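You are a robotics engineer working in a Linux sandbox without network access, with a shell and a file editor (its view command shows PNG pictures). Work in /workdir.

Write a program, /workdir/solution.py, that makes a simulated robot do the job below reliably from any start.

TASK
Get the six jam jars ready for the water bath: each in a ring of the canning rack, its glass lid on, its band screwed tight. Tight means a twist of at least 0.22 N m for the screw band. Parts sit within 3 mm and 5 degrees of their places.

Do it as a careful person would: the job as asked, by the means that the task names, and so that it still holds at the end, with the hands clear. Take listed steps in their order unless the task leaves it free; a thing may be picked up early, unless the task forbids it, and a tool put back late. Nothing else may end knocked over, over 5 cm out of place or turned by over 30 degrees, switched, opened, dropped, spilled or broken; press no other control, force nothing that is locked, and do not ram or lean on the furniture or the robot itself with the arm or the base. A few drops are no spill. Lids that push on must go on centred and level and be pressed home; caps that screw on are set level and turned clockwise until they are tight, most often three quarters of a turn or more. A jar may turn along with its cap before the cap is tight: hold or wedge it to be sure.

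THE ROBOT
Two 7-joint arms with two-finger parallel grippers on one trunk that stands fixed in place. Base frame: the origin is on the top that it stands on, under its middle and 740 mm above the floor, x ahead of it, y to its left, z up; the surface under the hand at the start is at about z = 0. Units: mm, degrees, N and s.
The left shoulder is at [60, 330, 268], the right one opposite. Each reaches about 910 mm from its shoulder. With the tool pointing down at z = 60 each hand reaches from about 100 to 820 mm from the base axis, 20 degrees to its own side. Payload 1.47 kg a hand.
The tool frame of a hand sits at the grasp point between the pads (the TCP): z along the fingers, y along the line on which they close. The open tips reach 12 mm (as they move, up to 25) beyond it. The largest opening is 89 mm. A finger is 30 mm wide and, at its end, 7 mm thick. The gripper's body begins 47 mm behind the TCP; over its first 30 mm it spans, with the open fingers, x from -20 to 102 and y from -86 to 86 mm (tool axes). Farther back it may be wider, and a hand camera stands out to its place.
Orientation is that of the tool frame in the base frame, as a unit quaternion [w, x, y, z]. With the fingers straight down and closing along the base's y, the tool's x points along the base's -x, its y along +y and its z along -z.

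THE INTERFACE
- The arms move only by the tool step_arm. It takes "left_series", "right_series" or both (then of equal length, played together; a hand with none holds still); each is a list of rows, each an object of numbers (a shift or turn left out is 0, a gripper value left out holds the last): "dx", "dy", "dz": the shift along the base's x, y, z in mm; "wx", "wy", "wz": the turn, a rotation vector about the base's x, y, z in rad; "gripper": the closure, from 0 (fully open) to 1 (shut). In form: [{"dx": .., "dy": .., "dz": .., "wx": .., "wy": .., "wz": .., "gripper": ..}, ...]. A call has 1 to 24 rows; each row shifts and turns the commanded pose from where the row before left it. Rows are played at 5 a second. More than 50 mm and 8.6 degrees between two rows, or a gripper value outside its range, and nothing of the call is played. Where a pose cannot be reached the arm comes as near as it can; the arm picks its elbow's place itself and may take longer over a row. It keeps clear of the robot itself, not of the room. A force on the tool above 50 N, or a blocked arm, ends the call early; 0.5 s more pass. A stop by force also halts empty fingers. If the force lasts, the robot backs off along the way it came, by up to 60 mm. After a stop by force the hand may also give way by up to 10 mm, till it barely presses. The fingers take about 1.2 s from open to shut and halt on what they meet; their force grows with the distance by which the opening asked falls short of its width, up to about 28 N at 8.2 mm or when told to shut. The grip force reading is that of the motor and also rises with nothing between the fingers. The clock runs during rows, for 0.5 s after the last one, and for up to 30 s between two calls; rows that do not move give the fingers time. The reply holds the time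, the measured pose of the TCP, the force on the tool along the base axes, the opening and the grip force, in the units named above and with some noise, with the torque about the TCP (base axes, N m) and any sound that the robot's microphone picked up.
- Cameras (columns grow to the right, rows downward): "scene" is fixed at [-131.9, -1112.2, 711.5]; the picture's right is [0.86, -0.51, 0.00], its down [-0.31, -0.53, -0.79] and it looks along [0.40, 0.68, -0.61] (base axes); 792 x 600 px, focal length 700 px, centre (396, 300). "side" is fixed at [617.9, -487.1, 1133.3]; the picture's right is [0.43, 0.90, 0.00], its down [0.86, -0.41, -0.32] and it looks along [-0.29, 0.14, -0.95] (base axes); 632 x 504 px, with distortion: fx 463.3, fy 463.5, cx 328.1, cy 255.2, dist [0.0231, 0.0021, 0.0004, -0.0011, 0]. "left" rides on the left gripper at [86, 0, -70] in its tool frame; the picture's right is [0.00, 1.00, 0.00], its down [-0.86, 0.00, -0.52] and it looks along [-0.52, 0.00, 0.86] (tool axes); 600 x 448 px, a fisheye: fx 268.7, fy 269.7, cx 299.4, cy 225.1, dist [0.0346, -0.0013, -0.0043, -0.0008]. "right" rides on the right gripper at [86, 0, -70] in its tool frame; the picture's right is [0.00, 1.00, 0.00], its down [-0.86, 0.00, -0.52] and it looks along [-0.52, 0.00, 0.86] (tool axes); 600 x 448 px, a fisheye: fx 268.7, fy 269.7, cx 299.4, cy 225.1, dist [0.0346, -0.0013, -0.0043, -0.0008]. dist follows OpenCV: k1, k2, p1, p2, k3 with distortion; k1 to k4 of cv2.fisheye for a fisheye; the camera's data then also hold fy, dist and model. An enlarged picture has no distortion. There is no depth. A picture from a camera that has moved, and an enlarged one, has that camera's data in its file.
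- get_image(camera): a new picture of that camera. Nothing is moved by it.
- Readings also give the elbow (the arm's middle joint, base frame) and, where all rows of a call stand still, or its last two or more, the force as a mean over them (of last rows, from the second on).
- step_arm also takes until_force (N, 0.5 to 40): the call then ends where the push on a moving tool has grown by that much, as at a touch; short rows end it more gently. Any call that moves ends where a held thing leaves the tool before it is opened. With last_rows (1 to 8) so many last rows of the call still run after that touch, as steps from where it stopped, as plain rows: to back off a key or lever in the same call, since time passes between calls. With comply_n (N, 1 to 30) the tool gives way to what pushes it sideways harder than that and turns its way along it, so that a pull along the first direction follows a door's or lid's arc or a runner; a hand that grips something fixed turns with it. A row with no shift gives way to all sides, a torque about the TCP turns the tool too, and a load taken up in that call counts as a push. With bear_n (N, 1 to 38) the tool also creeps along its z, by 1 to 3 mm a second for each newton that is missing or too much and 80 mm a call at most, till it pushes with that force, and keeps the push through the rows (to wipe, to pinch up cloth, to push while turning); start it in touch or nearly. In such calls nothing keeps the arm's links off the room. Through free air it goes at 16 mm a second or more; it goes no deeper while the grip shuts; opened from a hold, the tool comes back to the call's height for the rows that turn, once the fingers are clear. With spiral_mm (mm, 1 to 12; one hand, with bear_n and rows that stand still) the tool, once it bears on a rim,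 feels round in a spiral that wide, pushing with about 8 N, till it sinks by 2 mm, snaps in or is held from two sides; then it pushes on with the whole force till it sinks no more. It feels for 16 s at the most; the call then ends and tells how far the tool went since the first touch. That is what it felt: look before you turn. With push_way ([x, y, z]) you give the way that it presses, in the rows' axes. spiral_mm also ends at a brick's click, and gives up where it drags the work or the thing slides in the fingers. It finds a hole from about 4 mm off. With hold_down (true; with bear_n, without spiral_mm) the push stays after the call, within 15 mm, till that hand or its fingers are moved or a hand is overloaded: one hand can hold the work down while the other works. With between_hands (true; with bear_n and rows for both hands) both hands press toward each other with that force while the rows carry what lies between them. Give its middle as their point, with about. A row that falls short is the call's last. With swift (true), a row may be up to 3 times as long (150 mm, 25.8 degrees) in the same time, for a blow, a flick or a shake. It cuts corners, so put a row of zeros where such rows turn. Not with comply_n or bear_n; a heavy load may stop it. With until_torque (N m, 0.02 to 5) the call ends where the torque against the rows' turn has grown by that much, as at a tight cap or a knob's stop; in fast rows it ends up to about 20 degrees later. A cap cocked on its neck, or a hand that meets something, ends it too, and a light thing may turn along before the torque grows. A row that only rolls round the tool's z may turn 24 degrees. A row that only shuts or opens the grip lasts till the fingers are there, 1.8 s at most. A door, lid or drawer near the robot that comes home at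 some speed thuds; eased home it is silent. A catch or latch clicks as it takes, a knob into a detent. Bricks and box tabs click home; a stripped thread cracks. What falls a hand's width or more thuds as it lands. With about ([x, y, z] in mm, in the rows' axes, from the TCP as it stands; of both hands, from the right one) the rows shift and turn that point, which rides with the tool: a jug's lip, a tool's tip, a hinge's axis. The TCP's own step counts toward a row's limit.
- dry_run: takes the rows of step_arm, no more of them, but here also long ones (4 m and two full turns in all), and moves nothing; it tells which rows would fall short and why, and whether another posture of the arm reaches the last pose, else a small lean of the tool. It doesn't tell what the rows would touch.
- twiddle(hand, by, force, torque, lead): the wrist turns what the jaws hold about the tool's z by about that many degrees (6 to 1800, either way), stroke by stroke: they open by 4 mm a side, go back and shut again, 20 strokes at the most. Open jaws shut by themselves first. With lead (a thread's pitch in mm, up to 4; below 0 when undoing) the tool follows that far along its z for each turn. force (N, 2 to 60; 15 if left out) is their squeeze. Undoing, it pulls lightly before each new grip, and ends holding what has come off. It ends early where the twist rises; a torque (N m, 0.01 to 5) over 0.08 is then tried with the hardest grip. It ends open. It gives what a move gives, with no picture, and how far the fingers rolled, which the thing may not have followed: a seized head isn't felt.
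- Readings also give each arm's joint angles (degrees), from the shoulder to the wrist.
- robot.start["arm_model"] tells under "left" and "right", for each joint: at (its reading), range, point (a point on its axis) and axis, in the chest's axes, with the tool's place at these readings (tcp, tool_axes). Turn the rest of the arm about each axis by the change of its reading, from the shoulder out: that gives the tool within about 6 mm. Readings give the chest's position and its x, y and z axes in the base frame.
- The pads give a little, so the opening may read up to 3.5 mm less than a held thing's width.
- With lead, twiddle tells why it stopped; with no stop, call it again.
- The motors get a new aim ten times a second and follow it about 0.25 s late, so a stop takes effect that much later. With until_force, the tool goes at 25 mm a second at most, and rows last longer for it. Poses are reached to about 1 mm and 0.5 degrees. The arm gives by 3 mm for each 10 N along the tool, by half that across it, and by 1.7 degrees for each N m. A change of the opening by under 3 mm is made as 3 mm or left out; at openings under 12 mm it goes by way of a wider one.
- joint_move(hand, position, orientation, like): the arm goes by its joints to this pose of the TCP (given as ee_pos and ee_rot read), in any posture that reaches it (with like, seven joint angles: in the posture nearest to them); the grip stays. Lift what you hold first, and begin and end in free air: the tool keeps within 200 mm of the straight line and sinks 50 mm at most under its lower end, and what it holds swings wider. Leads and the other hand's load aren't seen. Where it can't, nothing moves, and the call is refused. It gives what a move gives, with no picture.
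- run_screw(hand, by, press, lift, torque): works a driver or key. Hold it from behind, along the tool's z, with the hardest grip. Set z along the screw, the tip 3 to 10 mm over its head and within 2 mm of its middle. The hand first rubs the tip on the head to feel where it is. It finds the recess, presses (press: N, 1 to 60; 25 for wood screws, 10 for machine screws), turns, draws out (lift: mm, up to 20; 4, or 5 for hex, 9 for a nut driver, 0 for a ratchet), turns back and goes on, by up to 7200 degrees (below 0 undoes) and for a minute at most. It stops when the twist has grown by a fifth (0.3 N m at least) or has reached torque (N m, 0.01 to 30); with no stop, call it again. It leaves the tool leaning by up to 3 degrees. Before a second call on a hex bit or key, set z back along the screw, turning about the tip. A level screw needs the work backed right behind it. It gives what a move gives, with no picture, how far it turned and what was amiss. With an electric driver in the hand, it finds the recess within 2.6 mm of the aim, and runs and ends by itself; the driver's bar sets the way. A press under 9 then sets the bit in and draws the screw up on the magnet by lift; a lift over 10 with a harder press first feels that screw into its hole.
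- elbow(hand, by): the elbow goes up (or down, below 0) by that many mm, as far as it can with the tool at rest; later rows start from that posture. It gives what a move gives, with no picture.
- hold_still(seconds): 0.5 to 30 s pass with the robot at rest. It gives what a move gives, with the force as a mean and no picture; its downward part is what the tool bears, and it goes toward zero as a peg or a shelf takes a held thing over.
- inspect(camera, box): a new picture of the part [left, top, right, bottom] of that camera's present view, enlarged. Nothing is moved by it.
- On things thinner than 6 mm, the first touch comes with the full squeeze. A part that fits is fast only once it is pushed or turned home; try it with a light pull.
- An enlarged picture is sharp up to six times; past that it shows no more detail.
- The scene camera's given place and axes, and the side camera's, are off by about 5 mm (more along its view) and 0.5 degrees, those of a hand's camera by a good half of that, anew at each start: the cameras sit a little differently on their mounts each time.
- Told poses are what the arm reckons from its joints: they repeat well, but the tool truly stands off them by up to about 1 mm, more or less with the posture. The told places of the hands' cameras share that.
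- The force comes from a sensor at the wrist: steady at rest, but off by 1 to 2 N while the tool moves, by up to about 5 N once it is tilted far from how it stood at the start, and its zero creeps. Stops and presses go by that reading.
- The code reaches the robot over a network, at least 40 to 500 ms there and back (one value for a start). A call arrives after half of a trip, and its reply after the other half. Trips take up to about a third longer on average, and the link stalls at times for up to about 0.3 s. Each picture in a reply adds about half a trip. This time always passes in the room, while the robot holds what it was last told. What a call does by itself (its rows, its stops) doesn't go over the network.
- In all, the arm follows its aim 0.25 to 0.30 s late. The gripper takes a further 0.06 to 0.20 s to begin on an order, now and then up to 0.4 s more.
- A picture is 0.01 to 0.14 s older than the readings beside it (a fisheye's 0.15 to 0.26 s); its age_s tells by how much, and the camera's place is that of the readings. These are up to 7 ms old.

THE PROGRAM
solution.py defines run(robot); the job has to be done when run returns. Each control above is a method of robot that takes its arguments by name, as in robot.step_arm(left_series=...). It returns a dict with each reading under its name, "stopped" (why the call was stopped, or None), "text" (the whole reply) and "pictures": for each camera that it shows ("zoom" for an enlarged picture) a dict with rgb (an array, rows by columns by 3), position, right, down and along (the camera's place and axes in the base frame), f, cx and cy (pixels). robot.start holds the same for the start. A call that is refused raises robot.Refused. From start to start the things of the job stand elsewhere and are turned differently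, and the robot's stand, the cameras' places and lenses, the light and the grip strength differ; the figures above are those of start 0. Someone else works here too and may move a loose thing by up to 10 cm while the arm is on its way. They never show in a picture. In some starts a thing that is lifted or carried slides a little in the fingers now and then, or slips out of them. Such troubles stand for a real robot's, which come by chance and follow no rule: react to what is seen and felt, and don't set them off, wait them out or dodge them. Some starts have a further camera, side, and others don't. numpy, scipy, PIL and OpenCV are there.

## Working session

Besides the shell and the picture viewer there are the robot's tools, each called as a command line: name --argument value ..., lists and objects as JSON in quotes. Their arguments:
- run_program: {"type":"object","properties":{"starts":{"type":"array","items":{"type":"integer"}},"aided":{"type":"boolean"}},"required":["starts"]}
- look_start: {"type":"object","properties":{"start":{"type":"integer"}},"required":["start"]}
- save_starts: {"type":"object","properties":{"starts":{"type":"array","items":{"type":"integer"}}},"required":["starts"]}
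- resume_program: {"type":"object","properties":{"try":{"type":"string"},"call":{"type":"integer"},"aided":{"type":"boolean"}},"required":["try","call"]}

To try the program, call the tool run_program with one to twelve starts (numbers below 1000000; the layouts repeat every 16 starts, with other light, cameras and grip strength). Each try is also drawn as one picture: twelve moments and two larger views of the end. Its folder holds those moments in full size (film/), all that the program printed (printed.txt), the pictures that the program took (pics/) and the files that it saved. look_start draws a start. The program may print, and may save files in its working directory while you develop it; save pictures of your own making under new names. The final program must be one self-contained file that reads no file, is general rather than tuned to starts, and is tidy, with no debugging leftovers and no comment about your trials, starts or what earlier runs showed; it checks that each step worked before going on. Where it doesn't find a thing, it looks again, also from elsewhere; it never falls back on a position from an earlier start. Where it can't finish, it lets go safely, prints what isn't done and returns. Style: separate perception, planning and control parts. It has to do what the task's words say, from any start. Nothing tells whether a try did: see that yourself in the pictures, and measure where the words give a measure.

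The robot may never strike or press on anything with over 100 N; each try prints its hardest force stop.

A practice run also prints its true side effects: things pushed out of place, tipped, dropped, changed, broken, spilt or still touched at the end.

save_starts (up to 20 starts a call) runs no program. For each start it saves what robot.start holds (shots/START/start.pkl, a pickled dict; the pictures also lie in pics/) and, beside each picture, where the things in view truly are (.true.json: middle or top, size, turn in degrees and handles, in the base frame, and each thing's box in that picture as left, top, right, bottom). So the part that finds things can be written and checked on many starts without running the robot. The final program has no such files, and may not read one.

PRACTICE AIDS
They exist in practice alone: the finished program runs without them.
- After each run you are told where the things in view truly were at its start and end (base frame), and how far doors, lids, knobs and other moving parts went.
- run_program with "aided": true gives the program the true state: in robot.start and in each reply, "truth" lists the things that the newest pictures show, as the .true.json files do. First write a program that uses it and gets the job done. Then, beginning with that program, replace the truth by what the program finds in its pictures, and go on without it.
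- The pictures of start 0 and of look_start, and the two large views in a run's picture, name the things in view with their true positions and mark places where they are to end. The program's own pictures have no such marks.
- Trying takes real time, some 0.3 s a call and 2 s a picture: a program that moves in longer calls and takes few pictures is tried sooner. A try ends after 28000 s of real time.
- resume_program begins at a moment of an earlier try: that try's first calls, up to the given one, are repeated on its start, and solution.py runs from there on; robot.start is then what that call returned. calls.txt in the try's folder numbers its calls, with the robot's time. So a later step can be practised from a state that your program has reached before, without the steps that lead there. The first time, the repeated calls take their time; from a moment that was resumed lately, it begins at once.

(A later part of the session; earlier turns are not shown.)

run_program --starts '[5,12,3]' --aided true

```text
start 5: the program ran to its end; ended at 897 s after 643 calls; force stops 0; side effects: none; picture: runs/016_start5/film.png
truly, at the start (base frame, mm): canning rack middle [374.0, 10.0, 35.0], turned -84.0 degrees; red jam jar middle [167.0, 6.0, 40.0], turned 165.0 degrees; glass lid middle [206.0, 406.0, 7.0], turned -32.0 degrees; red jam jar middle [127.0, 149.0, 40.0], turned 125.0 degrees; glass lid middle [209.0, 235.0, 7.0], turned -7.0 degrees; red jam jar middle [354.0, 312.0, 40.0], turned -59.0 degrees; glass lid middle [356.0, 418.0, 7.0], turned -54.0 degrees; red jam jar middle [381.0, 214.0, 40.0], turned -166.0 degrees; glass lid middle [150.0, -112.0, 7.0], turned -175.0 degrees; red jam jar middle [456.0, 341.0, 40.0],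 turned -71.0 degrees; glass lid middle [235.0, -213.0, 7.0], turned 70.0 degrees; red jam jar middle [577.0, 335.0, 40.0], turned -154.0 degrees; glass lid middle [358.0, -421.0, 7.0], turned 103.0 degrees; screw band middle [330.0, -190.0, 11.0], turned -89.0 degrees; screw band middle [469.0, -186.0, 11.0], turned 86.0 degrees; screw band middle [123.0, -215.0, 11.0], turned -9.0 degrees
truly, at the end (base frame, mm): canning rack middle [374.0, 10.0, 35.0], turned -84.0 degrees; red jam jar middle [302.0, 43.0, 48.0], turned 44.0 degrees; glass lid middle [206.0, 406.0, 7.0], turned -32.0 degrees; red jam jar middle [447.0, -22.0, 48.0], turned 121.0 degrees; glass lid middle [209.0, 235.0, 7.0], turned -7.0 degrees; red jam jar middle [439.0, 58.0, 48.0], turned -110.0 degrees; glass lid middle [364.0, 90.0, 89.0], turned 103.0 degrees; red jam jar middle [365.0, 90.0, 48.0], turned -64.0 degrees; glass lid middle [382.0, -71.0, 89.0], turned 96.0 degrees; red jam jar middle [311.0, -37.0, 48.0], turned -169.0 degrees; glass lid middle [303.0, 44.0, 89.0], turned -89.0 degrees; red jam jar middle [382.0, -70.0, 48.0], turned -125.0 degrees; glass lid middle [312.0, -36.0, 89.0], turned -151.0 degrees; screw band middle [302.0, 43.0, 88.0], turned -12.0 degrees; screw band middle [365.0, 90.0, 87.0], turned 58.0 degrees; screw band middle [123.0, -215.0, 11.0], turned -9.0 degrees
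Traceback (most recent call last):
  File "solution.py", line 1278, in tighten
    turner.move(raised, raised.shifted(shift * towards), step=30)
    ~~~~~~~~~~~^^^^^^^^^^^^^^^^^^^^^^^^^^^^^^^^^^^^^^^^^^^^^^^^^^
  File "solution.py", line 839, in move
    raise Setback(f"the {self.hand} hand did not get there: {stopped or 'out of reach'}")
<run_path>.Setback: the left hand did not get there: stopped in row 4 (left hand): the held thing left the tool; the commanded pose is now the measured one
[258 390s] SETBACK the right hand finds no free way
[300 453s] SETBACK the left hand did not get there: stopped in row 6 (left hand): the held thing left the tool; the commanded pose
[345 499s] SETBACK the right hand finds no free way
[367 517s] SETBACK the right hand finds no free way
[388 534s] SETBACK the right hand finds no free way
[409 550s] SETBACK the right hand finds no free way
[643 897s] SETBACK the left hand did not get there: stopped in row 4 (left hand): the held thing left the tool; the commanded pose
[643 897s] end [1, 4, 3, 3, 3, 1] real 1426

start 12: the program ran to its end; ended at 427 s after 257 calls; force stops 1, the hardest at 50 N; side effects: jr jar4 is still touched; picture: runs/016_start12/film.png
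truly, at the start (base frame, mm): canning rack middle [326.0, -287.0, 35.0], turned -91.0 degrees; red jam jar middle [334.0, -108.0, 40.0], turned 140.0 degrees; glass lid middle [196.0, -113.0, 7.0], turned -69.0 degrees; red jam jar middle [305.0, -8.0, 40.0], turned -69.0 degrees; glass lid middle [92.0, -22.0, 7.0], turned -99.0 degrees; red jam jar middle [497.0, 65.0, 40.0], turned -16.0 degrees; glass lid middle [209.0, 5.0, 7.0], turned -92.0 degrees; red jam jar middle [448.0, -87.0, 40.0], turned -8.0 degrees; glass lid middle [95.0, -197.0, 7.0], turned -100.0 degrees; red jam jar middle [345.0, 143.0, 40.0], turned 100.0 degrees; glass lid middle [121.0, -431.0, 7.0], turned -9.0 degrees; red jam jar middle [398.0, 1.0, 40.0], turned -70.0 degrees; glass lid middle [88.0, -657.0, 7.0], turned 134.0 degrees; screw band middle [234.0, -477.0, 11.0], turned -63.0 degrees; screw band middle [311.0, -565.0, 11.0], turned 175.0 degrees; screw band middle [266.0, -667.0, 11.0], turned 163.0 degrees
truly, at the end (base frame, mm): canning rack middle [326.0, -287.0, 35.0], turned -91.0 degrees; red jam jar middle [394.0, -247.0, 48.0], turned 164.0 degrees; glass lid middle [196.0, -113.0, 7.0], turned -69.0 degrees; red jam jar middle [257.0, -245.0, 48.0], turned -68.0 degrees; glass lid middle [92.0, -22.0, 7.0], turned -99.0 degrees; red jam jar middle [328.0, -206.0, 48.0], turned -63.0 degrees; glass lid middle [209.0, 5.0, 7.0], turned -92.0 degrees; red jam jar middle [395.0, -327.0, 48.0], turned 30.0 degrees; glass lid middle [95.0, -197.0, 7.0], turned -100.0 degrees; red jam jar middle [415.0, -74.0, 154.0], turned -114.0 degrees; glass lid middle [121.0, -431.0, 7.0], turned -9.0 degrees; red jam jar middle [325.0, -367.0, 48.0], turned -142.0 degrees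; glass lid middle [88.0, -657.0, 7.0], turned 134.0 degrees; screw band middle [234.0, -477.0, 11.0], turned -63.0 degrees; screw band middle [311.0, -565.0, 11.0], turned 175.0 degrees; screw band middle [266.0, -667.0, 11.0], turned 163.0 degrees
Traceback (most recent call last):
  File "solution.py", line 1091, in place
    arm.move(pose.shifted((CARRY_Z - kind.seat_z) * UP), pose.shifted((depth + 14) * UP), step=25)
    ~~~~~~~~^^^^^^^^^^^^^^^^^^^^^^^^^^^^^^^^^^^^^^^^^^^^^^^^^^^^^^^^^^^^^^^^^^^^^^^^^^^^^^^^^^^^^^
  File "solution.py", line 839, in move
    raise Setback(f"the {self.hand} hand did not get there: {stopped or 'out of reach'}")
<run_path>.Setback: the right hand did not get there: out of reach

During handling of the above exception, another exception occurred:

Traceback (most recent call last):
  File "solution.py", line 935, in travel
    arm.move(*path)
    ~~~~~~~~^^^^^^^
  File "solution.py", line 839, in move
    raise Setback(f"the {self.hand} hand did not get there: {stopped or 'out of reach'}")
<run_path>.Setback: the right hand did not get there: out of reach
[191 326s] SETBACK the left hand finds no free way
[224 378s] SETBACK the right hand did not get there: stopped in row 6 (right hand): the force on the tool passed its limit at 50 N
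[255 424s] SETBACK the right hand did not get there: out of reach
[257 427s] end [0, 1, 1, 0, 1, 1] real 580

start 3: the program ran to its end; ended at 602 s after 342 calls; force stops 0; side effects: none; picture: runs/016_start3/film.png
truly, at the start (base frame, mm): canning rack middle [362.0, 103.0, 35.0], turned -91.0 degrees; red jam jar middle [350.0, 292.0, 40.0], turned 160.0 degrees; glass lid middle [238.0, 356.0, 7.0], turned 162.0 degrees; red jam jar middle [161.0, 450.0, 40.0], turned -132.0 degrees; glass lid middle [533.0, 436.0, 7.0], turned 43.0 degrees; red jam jar middle [296.0, 449.0, 40.0], turned -6.0 degrees; glass lid middle [123.0, 163.0, 7.0], turned -103.0 degrees; red jam jar middle [480.0, 274.0, 40.0], turned -94.0 degrees; glass lid middle [215.0, -78.0, 7.0], turned 169.0 degrees; red jam jar middle [430.0, 402.0, 40.0], turned 180.0 degrees; glass lid middle [146.0, -164.0, 7.0], turned 98.0 degrees; red jam jar middle [378.0, 493.0, 40.0], turned 166.0 degrees; glass lid middle [348.0, -284.0, 7.0], turned 7.0 degrees; screw band middle [156.0, 37.0, 11.0], turned 87.0 degrees; screw band middle [479.0, -89.0, 11.0], turned -111.0 degrees; screw band middle [355.0, -76.0, 11.0], turned -98.0 degrees
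truly, at the end (base frame, mm): canning rack middle [362.0, 103.0, 35.0], turned -91.0 degrees; red jam jar middle [294.0, 143.0, 48.0], turned 98.0 degrees; glass lid middle [238.0, 356.0, 7.0], turned 162.0 degrees; red jam jar middle [430.0, 62.0, 48.0], turned 153.0 degrees; glass lid middle [294.0, 144.0, 89.0], turned -78.0 degrees; red jam jar middle [293.0, 64.0, 48.0], turned -121.0 degrees; glass lid middle [361.0, 23.0, 89.0], turned -97.0 degrees; red jam jar middle [361.0, 23.0, 48.0], turned 158.0 degrees; glass lid middle [364.0, 182.0, 89.0], turned -167.0 degrees; red jam jar middle [363.0, 183.0, 48.0], turned 85.0 degrees; glass lid middle [293.0, 63.0, 89.0], turned -171.0 degrees; red jam jar middle [433.0, 140.0, 48.0], turned 92.0 degrees; glass lid middle [433.0, 140.0, 89.0], turned 45.0 degrees; screw band middle [156.0, 37.0, 11.0], turned 87.0 degrees; screw band middle [479.0, -89.0, 11.0], turned -111.0 degrees; screw band middle [355.0, -76.0, 11.0], turned -98.0 degrees
Traceback (most recent call last):
  File "solution.py", line 921, in rise
    arm.move(pose.at_z(np.clip(pose.position[2], 170, z)), goal.shifted(inward))
    ~~~~~~~~^^^^^^^^^^^^^^^^^^^^^^^^^^^^^^^^^^^^^^^^^^^^^^^^^^^^^^^^^^^^^^^^^^^^
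  File "solution.py", line 839, in move
    raise Setback(f"the {self.hand} hand did not get there: {stopped or 'out of reach'}")
<run_path>.Setback: the right hand did not get there: out of reach

During handling of the above exception, another exception occurred:

Traceback (most recent call last):
  File "solution.py", line 921, in rise
    arm.move(pose.at_z(np.clip(pose.position[2], 170, z)), goal.shifted(inward))
    ~~~~~~~~^^^^^^^^^^^^^^^^^^^^^^^^^^^^^^^^^^^^^^^^^^^^^^^^^^^^^^^^^^^^^^^^^^^^
  File "solution.py", line 839, in move
    raise Setback(f"the {self.hand} hand did not get there: {stopped or 'out of reach'}")
<run_path>.Setback: the right hand did not get there: out of reach
[341 600s] SETBACK the right hand did not get there: out of reach
[342 602s] end [2, 2, 2, 2, 2, 1] real 805
```

```bash
cd /workdir && cut -c1-200 runs/016_start5/log.txt | grep -v "  rack\|aim off" | awk '!/dry:/ || (++c%12==1)' | sed -n 1,200p
```

```text
[53 90s] calibrated right [ 4.1 -1.6 -2.7 -0.2  0.  -0.1] 0.8450520833333334 Rack(xy=array([ 374.1,    9.9]), yaw=np.float64(36.40853266507315))
[72 124s] calibrated left [-1.4  2.6 -4.7  0.  -0.   0. ] 0.7912326388888888 Rack(xy=array([ 373.9,   10.3]), yaw=np.float64(36.348595954974016))
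[72 124s] jar 6 [[127, 150], [167, 6], [381, 214], [355, 313], [457, 342], [578, 334]]
[72 124s] lid 6 [[209, 237], [360, -423], [236, -214], [206, 409], [151, -113], [357, 420]]
[72 124s] band 6 [[124, -215], [331, -190], [470, -187], [382, -293], [270, -437], [553, -291]]
[72 124s] closed jar 0 []
[72 124s] jar [ 166.9    6.4] left ring 2 [ 300.6   42.4]
[77 139s]    pick [ 166.6    6.7] moved 0.4 room 23.5 score 0.87 lean 0 [18, -28, 53, 150, 28, 52, 108]
[80 145s]    gripped 57.6 [  0.3   0.   62.1]
[84 149s]    held [-0.8 -0.2 62.5] was [  0.3   0.   62.1] axis [ 0.1  0.2] score 0.32 [3, -16, 51, 134, 15, 57, 114]
[88 158s]    stop: stopped in row 18 (left hand): the force on the tool changed by as much as 
[89 159s]    touched gap 0.0 off [ 0.8 -0.1] F [ 0.   0.   0.1] M [-0. -0.  0.]
[93 163s]    seated [ 1.2 -0.6 -1.1] tilt 0.5 score 0.74
[93 163s] jar [ 381.5  213.5] left ring 1 [ 365.2   89.6]
[98 169s]    pick [ 381.   213.9] moved 0.6 room 25.0 score 0.82 lean 0 [-13, -20, 33, 150, 15, 48, 109]
[101 177s]    gripped 58.0 [-0.9  0.  62.6]
[105 182s]    held [-0.8 -0.1 62.9] was [-0.9  0.  62.6] axis [ 0.2  0.1] score 0.27 [13, -22, 30, 143, 13, 57, 45]
[109 191s]    stop: stopped in row 18 (left hand): the force on the tool changed by as much as 
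[110 192s]    touched gap -0.0 off [ 0.9 -0.3] F [ 0.   0.1  0.3] M [-0.  0.  0.]
[114 196s]    seated [ 1.7  1.   0. ] tilt 1.6 score 0.63
[114 196s] jar [ 456.3  341.2] left ring 3 [309.5 -37.3]
[119 202s]    pick [ 456.4  341.7] moved 0.5 room 25.0 score 0.81 lean 0 [-12, -6, 10, 140, 2, 46, 49]
[122 208s]    gripped 56.8 [  0.    0.   63.2]
[126 213s]    held [-1.9 -0.3 64.5] was [  0.    0.   63.2] axis [-0.3  0. ] score 0.27 [23, -13, 32, 136, 9, 56, 4]
[130 222s]    stop: stopped in row 18 (left hand): the force on the tool changed by as much as 
[131 224s]    touched gap 0.1 off [ 0.7 -0.1] F [ 0.1 -0.1 -0.2] M [ 0.  0.  0.]
[135 227s]    seated [-0.2 -1.  -0.4] tilt 0.9 score 0.74
[135 227s] jar [ 353.9  312.2] left ring 0 [ 438.5   58.1]
[140 234s]    pick [ 353.8  312.1] moved 0.2 room 25.0 score 0.75 lean 0 [-3, -28, 7, 159, 4, 48, 7]
[143 240s]    gripped 58.0 [  0.3   0.   62.5]
[147 245s]    held [-1.2 -0.4 63.6] was [  0.3   0.   62.5] axis [-0.   0.3] score 0.38 [16, -8, 18, 132, 3, 56, -14]
[151 254s]    stop: stopped in row 18 (left hand): the force on the tool changed by as much as 
[152 255s]    touched gap -0.3 off [ 0.5 -0.1] F [ 0.1  0.1 -0.1] M [ 0.  0.  0.]
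[156 259s]    seated [ 2.6 -1.8  0.2] tilt 1.9 score 0.78
[156 259s] jar [ 577.4  335.4] left ring 4 [382.8 -69.2]
[161 265s]    pick [ 577.8  335.3] moved 0.4 room 13.5 score 0.81 lean 0 [-2, 15, 2, 114, -1, 51, -29]
[164 272s]    gripped 56.8 [  0.2   0.   62.1]
[168 277s]    held [-1.2 -0.6 63.5] was [  0.2   0.   62.1] axis [ 0.1 -0. ] score 0.28 [29, 5, 27, 118, -3, 57, 57]
[172 287s]    stop: stopped in row 18 (left hand): the force on the tool changed by as much as 
[173 288s]    touched gap -0.0 off [ 1.2 -0.5] F [-0.1  0.   0.1] M [ 0. -0.  0.]
[177 291s]    seated [ 0.4 -0.7 -1.1] tilt 0.3 score 0.60
[177 291s] jar [ 127.1  149.5] right ring 5 [447.3 -21.4]
[185 308s]    pick [ 127.1  148.9] moved 0.6 room 23.2 score 0.76 lean 0 [25, 18, 60, 121, -20, 52, 35]
[188 314s]    gripped 57.6 [-0.2  0.  62.3]
[192 319s]    held [-1.5  0.4 63.2] was [-0.2  0.  62.3] axis [ 0.1  0.1] score 0.33 [-10, -2, 46, 126, 2, 55, -23]
[196 328s]    stop: stopped in row 18 (right hand): the force on the tool changed by as much as
[197 329s]    touched gap 0.1 off [ 0.3  0.5] F [ 0.2  0.   0.1] M [ 0.  0.  0.]
[201 333s]    seated [ 0.8  0.5 -0.5] tilt 0.5 score 0.75
[201 333s] lid [ 360.  -423.3] right ring 3 [309.4 -38. ]
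[205 339s]    pick [ 357.9 -421.3] moved 2.8 room 25.0 score 0.93 lean 0 [-38, -13, 22, 160, 9, 32, -26]
[208 344s]    gripped 51.1 [  0.5   0.   29.4]
[212 350s]    held [ 0.7 -0.1 28.4] was [  0.5   0.   29.4] axis [ 0.1 -0.1] score 0.69 [4, -19, 38, 145, 15, 51, -79]
[212 350s]    base [ 0.8  0.4] score 0.86
[216 356s]    stop: stopped in row 6 (right hand): the force on the tool changed by as much as 
[217 358s]    touched gap 1.3 off [ 0.3 -0.2] F [-0.2 -0.2  0.6] M [ 0. -0.  0.]
[221 361s]    seated [ 1.8 -0.4 -0.3] tilt 0.1 score 0.94
[221 361s] lid [ 149.4 -113.3] right ring 4 [382.9 -69.4]
[226 367s]    pick [ 149.9 -112.4] moved 1.0 room 18.7 score 0.92 lean 0 [32, -39, 46, 172, 40, 45, -68]
[229 372s]    gripped 51.1 [-0.3  0.  29.6]
[233 377s]    held [  1.5   0.   28.7] was [-0.3  0.  29.6] axis [ 0.2  0. ] score 0.54 [-5, -19, 46, 144, 17, 52, 9]
[233 377s]    base [ 1.2 -0.5] score 0.97
[237 383s]    stop: stopped in row 6 (right hand): the force on the tool changed by as much as 
[238 384s]    touched gap 0.9 off [ 0.6  0.2] F [ 0.3 -0.2  0.9] M [ 0.  0.  0.]
[242 388s]    seated [-0.5 -1.2 -0.8] tilt 0.2 score 0.93
[242 388s] lid [ 209.3  235. ] right ring 2 [ 300.3   42.1]
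[244 390s]    dry: right hand would fall short: row 5, 6, 8 (row 5: the arm would meet the other arm; short by 9.0 mm and 0.0 degrees; no clear posture reaches the last pose from here; it does with th
[256 390s]    dry: right hand would fall short: row 5, 6, 8 (row 5: the arm would meet the other arm; short by 14.0 mm and 0.0 degrees; no clear posture reaches the last pose from here; it does with t
[258 390s] SETBACK the right hand finds no free way
[269 410s] read rack [1, 1, 1, 2, 2, 1]
[269 410s] lid [ 233.6 -214.6] left ring 2 [ 300.5   41.7]
[274 418s]    pick [ 235.1 -213. ] moved 2.2 room 22.1 score 0.87 lean 0 [30, 43, 51, 101, -40, 56, 25]
[277 423s]    gripped 51.7 [-0.1  0.  29.3]
[281 428s]    held [-0.1 -0.2 29.1] was [-0.1  0.  29.3] axis [ 0.  -0.2] score 0.50 [-72, 39, 119, 146, -39, 61, -25]
[281 428s]    base [ 1.2 -1.2] score 0.80
[285 434s]    stop: stopped in row 6 (left hand): the force on the tool changed by as much as w
[286 435s]    touched gap 1.2 off [ 0.9 -0.1] F [ 0.   0.2  0.8] M [ 0. -0.  0.]
[290 439s]    seated [ 1.5 -1.3  1. ] tilt 2.3 score 0.86
[290 439s] lid [ 355.3  418.3] left ring 1 [ 364.9   89.6]
[295 446s]    pick [ 355.8  418. ] moved 0.6 room 25.0 score 0.96 lean 0 [-125, 50, 102, 156, -61, 58, -16]
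[298 451s]    gripped 50.7 [  0.2   0.   29.2]
[300 453s]    stop: stopped in row 6 (left hand): the held thing left the tool; the commanded p
[300 453s] SETBACK the left hand did not get there: stopped in row 6 (left hand): the held thing left the tool; the commanded pose is now the measured one
[308 463s] read rack [1, 1, 2, 2, 2, 1]
[308 463s] lid [ 333.9  391.9] left ring 1 [ 365.3   89.7]
[313 472s]    pick [ 333.2  391.9] moved 0.7 room 25.0 score 0.93 lean 0 [-140, 34, 119, 164, -44, 43, 31]
[316 476s]    gripped 52.1 [-0.4  0.  29.6]
[320 482s]    held [ 0.9 -0.4 31.8] was [-0.4  0.  29.6] axis [ 0.2  0.1] score 0.66 [-105, 22, 148, 148, -15, 51, 46]
[320 482s]    base [ 1.5 -0.6] score 0.96
[324 488s]    stop: stopped in row 6 (left hand): the force on the tool changed by as much as w
[325 489s]    touched gap 1.1 off [ 0.7 -0.3] F [ 0.   0.2  0.8] M [ 0.1  0.1  0. ]
[329 493s]    seated [ 1.9 -1.5  0.8] tilt 2.0 score 0.93
[329 493s] lid [ 208.   236.8] right ring 5 [447.1 -22.1]
[341 499s]    dry: right hand would fall short: row 17, 20 (row 17: the arm would meet the other arm; short by 3.0 mm and 0.0 degrees; no clear posture reaches the last pose from here; it does with th
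[345 499s] SETBACK the right hand finds no free way
[351 512s] read rack [1, 2, 2, 2, 2, 1]
[351 512s] lid [ 208.5  236.4] right ring 5 [447.6 -22. ]
[361 517s]    dry: right hand would fall short: row 17, 18, 20 (row 17: the arm would meet the other arm; short by 11.0 mm and 0.0 degrees; no clear posture reaches the last pose from here; it does wi
[367 517s] SETBACK the right hand finds no free way
[372 528s] read rack [1, 2, 2, 2, 2, 1]
[372 528s] lid [ 208.3  236. ] right ring 0 [ 438.4   57.3]
[380 534s]    dry: right hand would fall short: row 17, 18, 20 (row 17: the arm would meet the other arm; short by 12.0 mm and 0.0 degrees; no clear posture reaches the last pose from here; it does wi
[388 534s] SETBACK the right hand finds no free way
[393 545s] read rack [1, 2, 2, 2, 2, 1]
[393 545s] lid [ 208.2  236.4] right ring 0 [ 438.5   57.6]
[399 550s]    dry: right hand would fall short: row 17, 18, 20 (row 17: the arm would meet the other arm; short by 12.0 mm and 0.0 degrees; no clear posture reaches the last pose from here; it does wi
[409 550s] SETBACK the right hand finds no free way
[414 562s] read rack [1, 2, 2, 2, 2, 1]
[414 562s] band [ 330.4 -190.3] left ring 2 [ 300.5   42. ]
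[419 571s]    pick [ 330.4 -190. ] moved 0.3 room 22.5 score 0.99 lean 0 [24, 44, 49, 96, -39, 58, 24]
[422 576s]    gripped 58.0 [-0.2  0.  24. ]
[426 580s]    held [-0.4 -0.2 24.6] was [-0.2  0.  24. ] axis [-0.1  0.1] score 0.88 [-72, 36, 119, 147, -37, 59, -26]
[426 580s]    base [ 1.2 -0.3] score 0.81
[430 588s]    stop: stopped in row 9 (left hand): the force on the tool changed by as much as w
[431 589s]    touched gap 0.2 off [ 0.1 -0.1] F [-0.3  0.3  0.3] M [-0.1 -0.1 -0. ]
[435 592s]    seated [ 1.8 -0.2  0. ] tilt 0.4 score 0.97
[435 592s] band [ 468.9 -186.6] left ring 1 [ 365.    89.5]
[440 599s]    pick [ 469.6 -186.6] moved 0.7 room 25.0 score 0.98 lean 0 [24, 56, 46, 72, -40, 68, -30]
[443 604s]    gripped 58.7 [  0.1   0.   24.9]
[447 609s]    held [-0.3 -0.3 25.4] was [  0.1   0.   24.9] axis [-0.2  0. ] score 0.69 [-62, 32, 99, 133, -38, 59, -97]
[447 609s]    base [ 1.9 -1.2] score 0.88
[451 616s]    stop: stopped in row 9 (left hand): the force on the tool changed by as much as w
[452 617s]    touched gap 0.6 off [-0.  -0.2] F [-0.6  0.6  0.1] M [-0.1 -0.   0. ]
[456 621s]    seated [ 1.6 -1.3  0.1] tilt 0.5 score 0.98
[456 621s] band [ 381.3 -292.3] right ring 3 [309.3 -37.6]
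[464 636s]    pick [ 381.1 -292.7] moved 0.4 room 25.0 score 0.99 lean 0 [-27, -14, 36, 158, 15, 35, -11]
[467 641s]    gripped 59.3 [  0.4   0.   25.4]
[471 647s]    held [  0.3   0.1  25. ] was [  0.4   0.   25.4] axis [ 0.1  0.2] score 0.73 [4, -16, 38, 144, 13, 50, -88]
[471 647s]    base [ 1.8 -0.4] score 0.92
[475 653s]    stop: stopped in row 4 (right hand): the force on the tool changed by as much as 
[476 654s]    touched gap 13.6 off [ 0.9 -0.1] F [ 0.1  0.2  0.7] M [-0.  0.  0.]
[481 658s]    held [  0.7   0.2  25.1] was [  0.3   0.1  25. ] axis [ 0.1  0.2] score 0.77 [5, -16, 37, 144, 13, 49, -88]
[481 658s]    base [ 1.8 -0.2] score 0.94
[485 664s]    stop: stopped in row 4 (right hand): the force on the tool changed by as much as 
[486 665s]    touched gap 12.9 off [ 0.7 -0. ] F [-0.2 -0.1 -0.3] M [ 0. -0.  0.]
[491 669s]    held [-1.4  0.2 26.2] was [  0.7   0.2  25.1] axis [ 0.1  0.2] score 0.79 [6, -16, 36, 144, 12, 50, -87]
[491 669s]    base [ 1.8 -0.2] score 0.93
[495 676s]    stop: stopped in row 9 (right hand): the force on the tool changed by as much as 
[496 677s]    touched gap -0.7 off [ 0.1 -0.1] F [ 0.6  0.4  0.3] M [-0.1  0.1  0. ]
[500 681s]    seated [ 1.9  0.4 -0.6] tilt 0.6 score 0.97
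[500 681s] band [ 552.  -289.2] right ring 4 [382.9 -69.4]
[505 687s]    pick [ 552.9 -289.4] moved 0.9 room 25.0 score 0.98 lean 0 [-12, 18, 18, 122, -8, 41, -65]
[508 693s]    gripped 58.7 [  0.    0.   25.3]
[512 697s]    held [-0.2  0.1 25.9] was [  0.    0.   25.3] axis [-0.4 -0.2] score 0.76 [5, -16, 36, 144, 13, 50, 12]
[512 697s]    base [-0.2 -1. ] score 0.96
[516 704s]    stop: stopped in row 9 (right hand): the force on the tool changed by as much as 
[517 705s]    touched gap -0.4 off [-0.4 -0.1] F [ 0.7  0.1 -0.3] M [ 0.1  0.1 -0. ]
[521 709s]    seated [-0.3 -1.5 -0.4] tilt 0.1 score 0.99
[521 709s] screw ring 1 [ 365.    89.8   82. ] left
[530 725s]    band [ 1.2 -0.9  0.9] score 0.96 [-46, -46, 76, 137, 49, 68, 112]
[534 734s]    stroke sunk 2.5 [-0.6 -0.5 -2.1] [-0.6  0.9  3.3] [-0.   0.1  0. ] [-11, -5, 50, 144, 6, 40, -154]
[538 744s]    stroke sunk 2.4 [-0.6 -0.7 -4.8] [-0.5  1.4  3.4] [-0.   0.1  0. ] [-7, -4, 45, 144, 5, 39, -154]
[545 756s]    lifted shift 0 weight [ 0.2 -0.2 -3.4]
[551 766s]    holder 57.6 [0, 8, 31, 144, 116, 72, 24] turner F, M [ 0.8  0.9 -4.2] [-0.1 -0.1  0.1]
[552 767s]    twist -0.02 heading 90.4
[554 769s]    twist 0.05 heading 84.6
[556 772s]    twist 0.05 heading 79.6
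[558 774s]    twist 0.02 heading 74.6
[560 777s]    twist -0.03 heading 69.0
[562 779s]    twist 0.03 heading 63.2
[564 782s]    twist 0.04 heading 57.9
[566 784s]    twist 0.05 heading 52.6
[568 787s]    twist -0.02 heading 47.9
[570 789s]    twist 0.01 heading 41.8
[572 792s]    twist 0.05 heading 36.6
[574 794s]    twist 0.03 heading 31.6
[576 796s]    twist 0.05 heading 26.0
[578 799s]    twist 0.04 heading 21.0
[580 802s]    twist 0.04 heading 15.9
[582 804s]    twist 0.02 heading 10.9
[584 807s]    twist 0.02 heading 5.5
[586 809s]    twist -0.03 heading 0.2
[588 812s]    twist -0.02 heading -5.8
[590 814s]    twist 0.04 heading -11.7
[592 817s]    twist 0.03 heading -17.1
[594 819s]    twist -0.02 heading -22.0
[596 822s]    twist 0.03 heading -28.2
[598 824s]    twist -0.01 heading -33.5
[600 826s]    twist -0.03 heading -39.2
[602 829s]    twist 0.03 heading -45.3
[604 832s]    twist 0.05 heading -50.1
[606 834s]    twist 0.05 heading -55.4
[608 836s]    twist 0.05 heading -60.1
[610 839s]    twist 0.00 heading -65.0
[618 850s]    held [  1.2   0.2  88.4] was [  0.8   0.3  89.5] axis [-0.5 -0.2] score 0.71 [2, -27, 37, 140, 18, 64, 30]
[622 859s]    stop: stopped in row 18 (left hand): the force on the tool changed by as much as 
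[623 860s]    touched gap 0.3 off [-0.   0.2] F [ 0.1 -0.1  0.6] M [-0.  0.  0.]
[625 862s] screw ring 2 [ 300.8   42.4   82. ] left
[629 867s]    band [ 1.3 -0.1  0.6] score 0.90 [-11, -23, 59, 143, 25, 52, 130]
[633 877s]    stroke sunk 3.1 [ 0.1  0.1 -3.2] [-0.7  1.4  2.7] [-0.1  0.1  0.1] [21, -6, 29, 146, 5, 39, -154]
[637 888s]    stroke sunk 2.6 [ 0.4  0.1 -6.8] [-0.1  1.6  2.9] [-0.1  0.1  0.1] [23, -5, 27, 146, 4, 39, -153]
[643 897s]    stop: stopped in row 4 (left hand): the held thing left the tool; the commanded p
[643 897s] SETBACK the left hand did not get there: stopped in row 4 (left hand): the held thing left the tool; the commanded pose is now the measured one
[643 897s] end [1, 4, 3, 3, 3, 1] real 1426
```

```bash
cd /workdir && for s in 12 3; do cut -c1-220 runs/016_start$s/log.txt | grep -v "  rack\|aim off\|changed by as much" | awk '!/dry:/ || (++c%12==1)' | tail -n 34; echo; done; ls runs/016_start5 runs/016_start5/film | grep -v pkl
```

```text
[125 223s]    gripped 58.0 [  0.2   0.   63.4]
[129 228s]    held [-0.4  0.2 63.9] was [  0.2   0.   63.4] axis [-0.1 -0.1] score 0.30 [-5, -52, 30, 159, 24, 70, 1]
[134 239s]    touched gap 0.2 off [ 0.6  0.3] F [-0.2  0.2  0.2] M [-0. -0.  0.]
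[138 242s]    seated [ 0.7  0.6 -0.3] tilt 0.3 score 0.70
[138 242s] jar [448.6 -87.8] right ring 5 [ 394.5 -328.1]
[143 247s]    pick [447.9 -87.4] moved 0.8 room 25.0 score 0.77 lean 0 [-18, 8, 50, 127, -8, 48, 26]
[146 254s]    gripped 58.0 [  0.2   0.   62.3]
[150 258s]    held [ 0.1 -0.4 62.8] was [  0.2   0.   62.3] axis [-0.1  0.3] score 0.40 [-24, -32, 17, 152, 10, 59, -66]
[155 268s]    touched gap -0.1 off [-0.1  0.5] F [-0.3 -0.3  0.1] M [ 0. -0.  0.]
[159 272s]    seated [ 0.7  0.8  0.3] tilt 0.4 score 0.83
[159 272s] jar [ 335.2 -109.4] right ring 0 [ 395.7 -248.5]
[164 278s]    pick [ 334.2 -109. ] moved 1.0 room 25.0 score 0.81 lean 0 [0, -18, 39, 148, 16, 48, -62]
[167 284s]    gripped 57.6 [-0.2  0.  63. ]
[171 289s]    held [ 0.1 -0.2 63.5] was [-0.2  0.  63. ] axis [ 0.1  0.1] score 0.16 [-7, -20, 12, 143, 5, 56, -112]
[176 299s]    touched gap -0.0 off [ 0.7 -0.1] F [ 0.7 -0.2  0.2] M [ 0.   0.1  0. ]
[180 303s]    seated [-0.1 -1.3 -1.3] tilt 0.8 score 0.84
[180 303s] jar [ 345.8  142.9] left ring 3 [ 256. -326.]
[188 319s]    pick [ 344.9  143.5] moved 1.1 room 15.3 score 0.81 lean 10 [-21, -18, 56, 142, 11, 57, -38]
[191 326s]    gripped 57.6 [  9.1   0.   61.5]
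[191 326s] SETBACK the left hand finds no free way
[211 355s] read rack [0, 1, 1, 0, 1, 1]
[211 355s] jar [ 340.1  119.1] right ring 0 [ 395.7 -248.3]
[216 363s]    pick [ 340.6  118.1] moved 1.1 room 19.0 score 0.79 lean 0 [6, 30, 60, 110, -31, 58, 41]
[219 370s]    gripped 57.1 [-0.1  0.  62.3]
[223 376s]    held [ 0.5 -0.2 62.4] was [-0.1  0.  62.3] axis [ 0.1 -0.1] score 0.53 [-26, -34, 44, 146, 26, 62, 56]
[224 378s]    stop: stopped in row 6 (right hand): the force on the tool passed its limit at 50
[224 378s] SETBACK the right hand did not get there: stopped in row 6 (right hand): the force on the tool passed its limit at 50 N (the readings are from after the stop); the commanded pose is now the measured one
[242 403s] read rack [0, 1, 1, 0, 1, 1]
[242 403s] jar [ 439.2 -120. ] right ring 0 [ 395.9 -248.2]
[247 410s]    pick [ 438.8 -119.7] moved 0.5 room 21.0 score 0.81 lean 0 [-10, 1, 39, 133, -1, 47, 0]
[250 416s]    gripped 58.0 [  0.1   0.   62. ]
[254 421s]    held [ 0.1 -0.3 62. ] was [  0.1   0.   62. ] axis [ 0.1  0. ] score 0.51 [-20, -31, 38, 147, 22, 60, 60]
[255 424s] SETBACK the right hand did not get there: out of reach
[257 427s] end [0, 1, 1, 0, 1, 1] real 580

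[240 440s]    held [  0.2   0.3  29.7] was [  0.5   0.   29.5] axis [ 0.1 -0.1] score 0.66 [-38, -32, 54, 148, 31, 57, -123]
[240 440s]    base [-0.  -0.3] score 0.86
[245 449s]    touched gap -0.4 off [ 0.3  0.1] F [-0.3  0.2  0.6] M [ 0.  0.  0.]
[249 453s]    seated [ 0.5 -0.5 -0.5] tilt 1.1 score 0.90
[249 453s] lid [ 146.7 -164.4] left ring 3 [ 292.4   63.9]
[254 461s]    pick [ 146.9 -164.5] moved 0.2 room 21.2 score 0.94 lean 0 [-44, -36, 119, 118, 42, 50, -118]
[257 467s]    gripped 51.8 [-0.4  0.  29. ]
[261 473s]    held [-1.4 -0.1 29.6] was [-0.4  0.  29. ] axis [ 0.2 -0.2] score 0.70 [-14, -46, 56, 152, 41, 64, -68]
[261 473s]    base [ 0.5  0. ] score 0.76
[266 482s]    touched gap -0.6 off [ 0.3  0.3] F [-0.4  0.1  0.4] M [ 0. -0. -0.]
[270 486s]    seated [ 1.  -0.  -0.3] tilt 1.2 score 0.93
[270 486s] lid [ 349.4 -283.2] left ring 0 [ 432.2  141.8]
[275 494s]    pick [ 349.2 -283.4] moved 0.3 room 25.0 score 0.94 lean 0 [-88, -64, 127, 63, 48, 73, -50]
[278 500s]    gripped 50.9 [-0.1  0.  28.8]
[282 506s]    held [-3.6  0.2 31. ] was [-0.1  0.  28.8] axis [ 0.4 -0.3] score 0.67 [-50, -36, 69, 141, 39, 60, -64]
[282 506s]    base [-0.4 -0.1] score 0.76
[287 515s]    touched gap 3.4 off [-0.1 -0.1] F [ 0.  -0.2  0.9] M [ 0. -0.  0.]
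[292 520s]    held [-2.4  0.2 30.5] was [-3.6  0.2 31. ] axis [ 0.4 -0.3] score 0.69 [-50, -34, 68, 140, 38, 60, -64]
[292 520s]    base [-0.1 -0.4] score 0.79
[297 528s]    touched gap 4.1 off [ 0.7 -0.8] F [ 0.   0.   0.5] M [ 0.  0.  0.]
[302 533s]    held [-2.2  0.3 30.2] was [-2.4  0.2 30.5] axis [ 0.4 -0.3] score 0.71 [-49, -34, 68, 141, 37, 59, -63]
[302 533s]    base [ 0.  -0.5] score 0.78
[307 542s]    touched gap -1.4 off [-0.2  0.2] F [-0.4  0.1  0.6] M [-0. -0. -0.]
[311 547s]    seated [ 0.6 -1.1 -1.3] tilt 1.2 score 0.93
[311 547s] lid [ 122.   164.3] right ring 4 [ 361.1   22.9]
[319 566s]    pick [ 122.9  163.6] moved 1.1 room 17.0 score 0.94 lean 0 [34, 29, 51, 120, -32, 46, 132]
[322 572s]    gripped 51.2 [  0.1   0.   28.8]
[326 577s]    held [ 0.3 -0.3 28. ] was [  0.1   0.   28.8] axis [ 0.3 -0.1] score 0.65 [-6, 3, 62, 129, -3, 50, 78]
[326 577s]    base [ 1.3 -0.7] score 0.96
[331 586s]    touched gap 1.3 off [-0.6  0.2] F [ 0.9  0.3  0.6] M [ 0.  0.  0.]
[335 591s]    seated [-1.4  0.2 -1.5] tilt 0.5 score 0.93
[335 591s] lid [ 238.5  355.8] right ring 5 [ 430.6   63. ]
[341 600s] SETBACK the right hand did not get there: out of reach
[342 602s] end [2, 2, 2, 2, 2, 1] real 805

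runs/016_start5:
calls.txt
film
film.png
log.txt
pics
printed.txt
solution.py

runs/016_start5/film:
00_0s.png
01_40s.png
02_66s.png
03_102s.png
04_161s.png
05_225s.png
06_287s.png
07_398s.png
08_553s.png
09_724s.png
10_803s.png
11_897s.png
```

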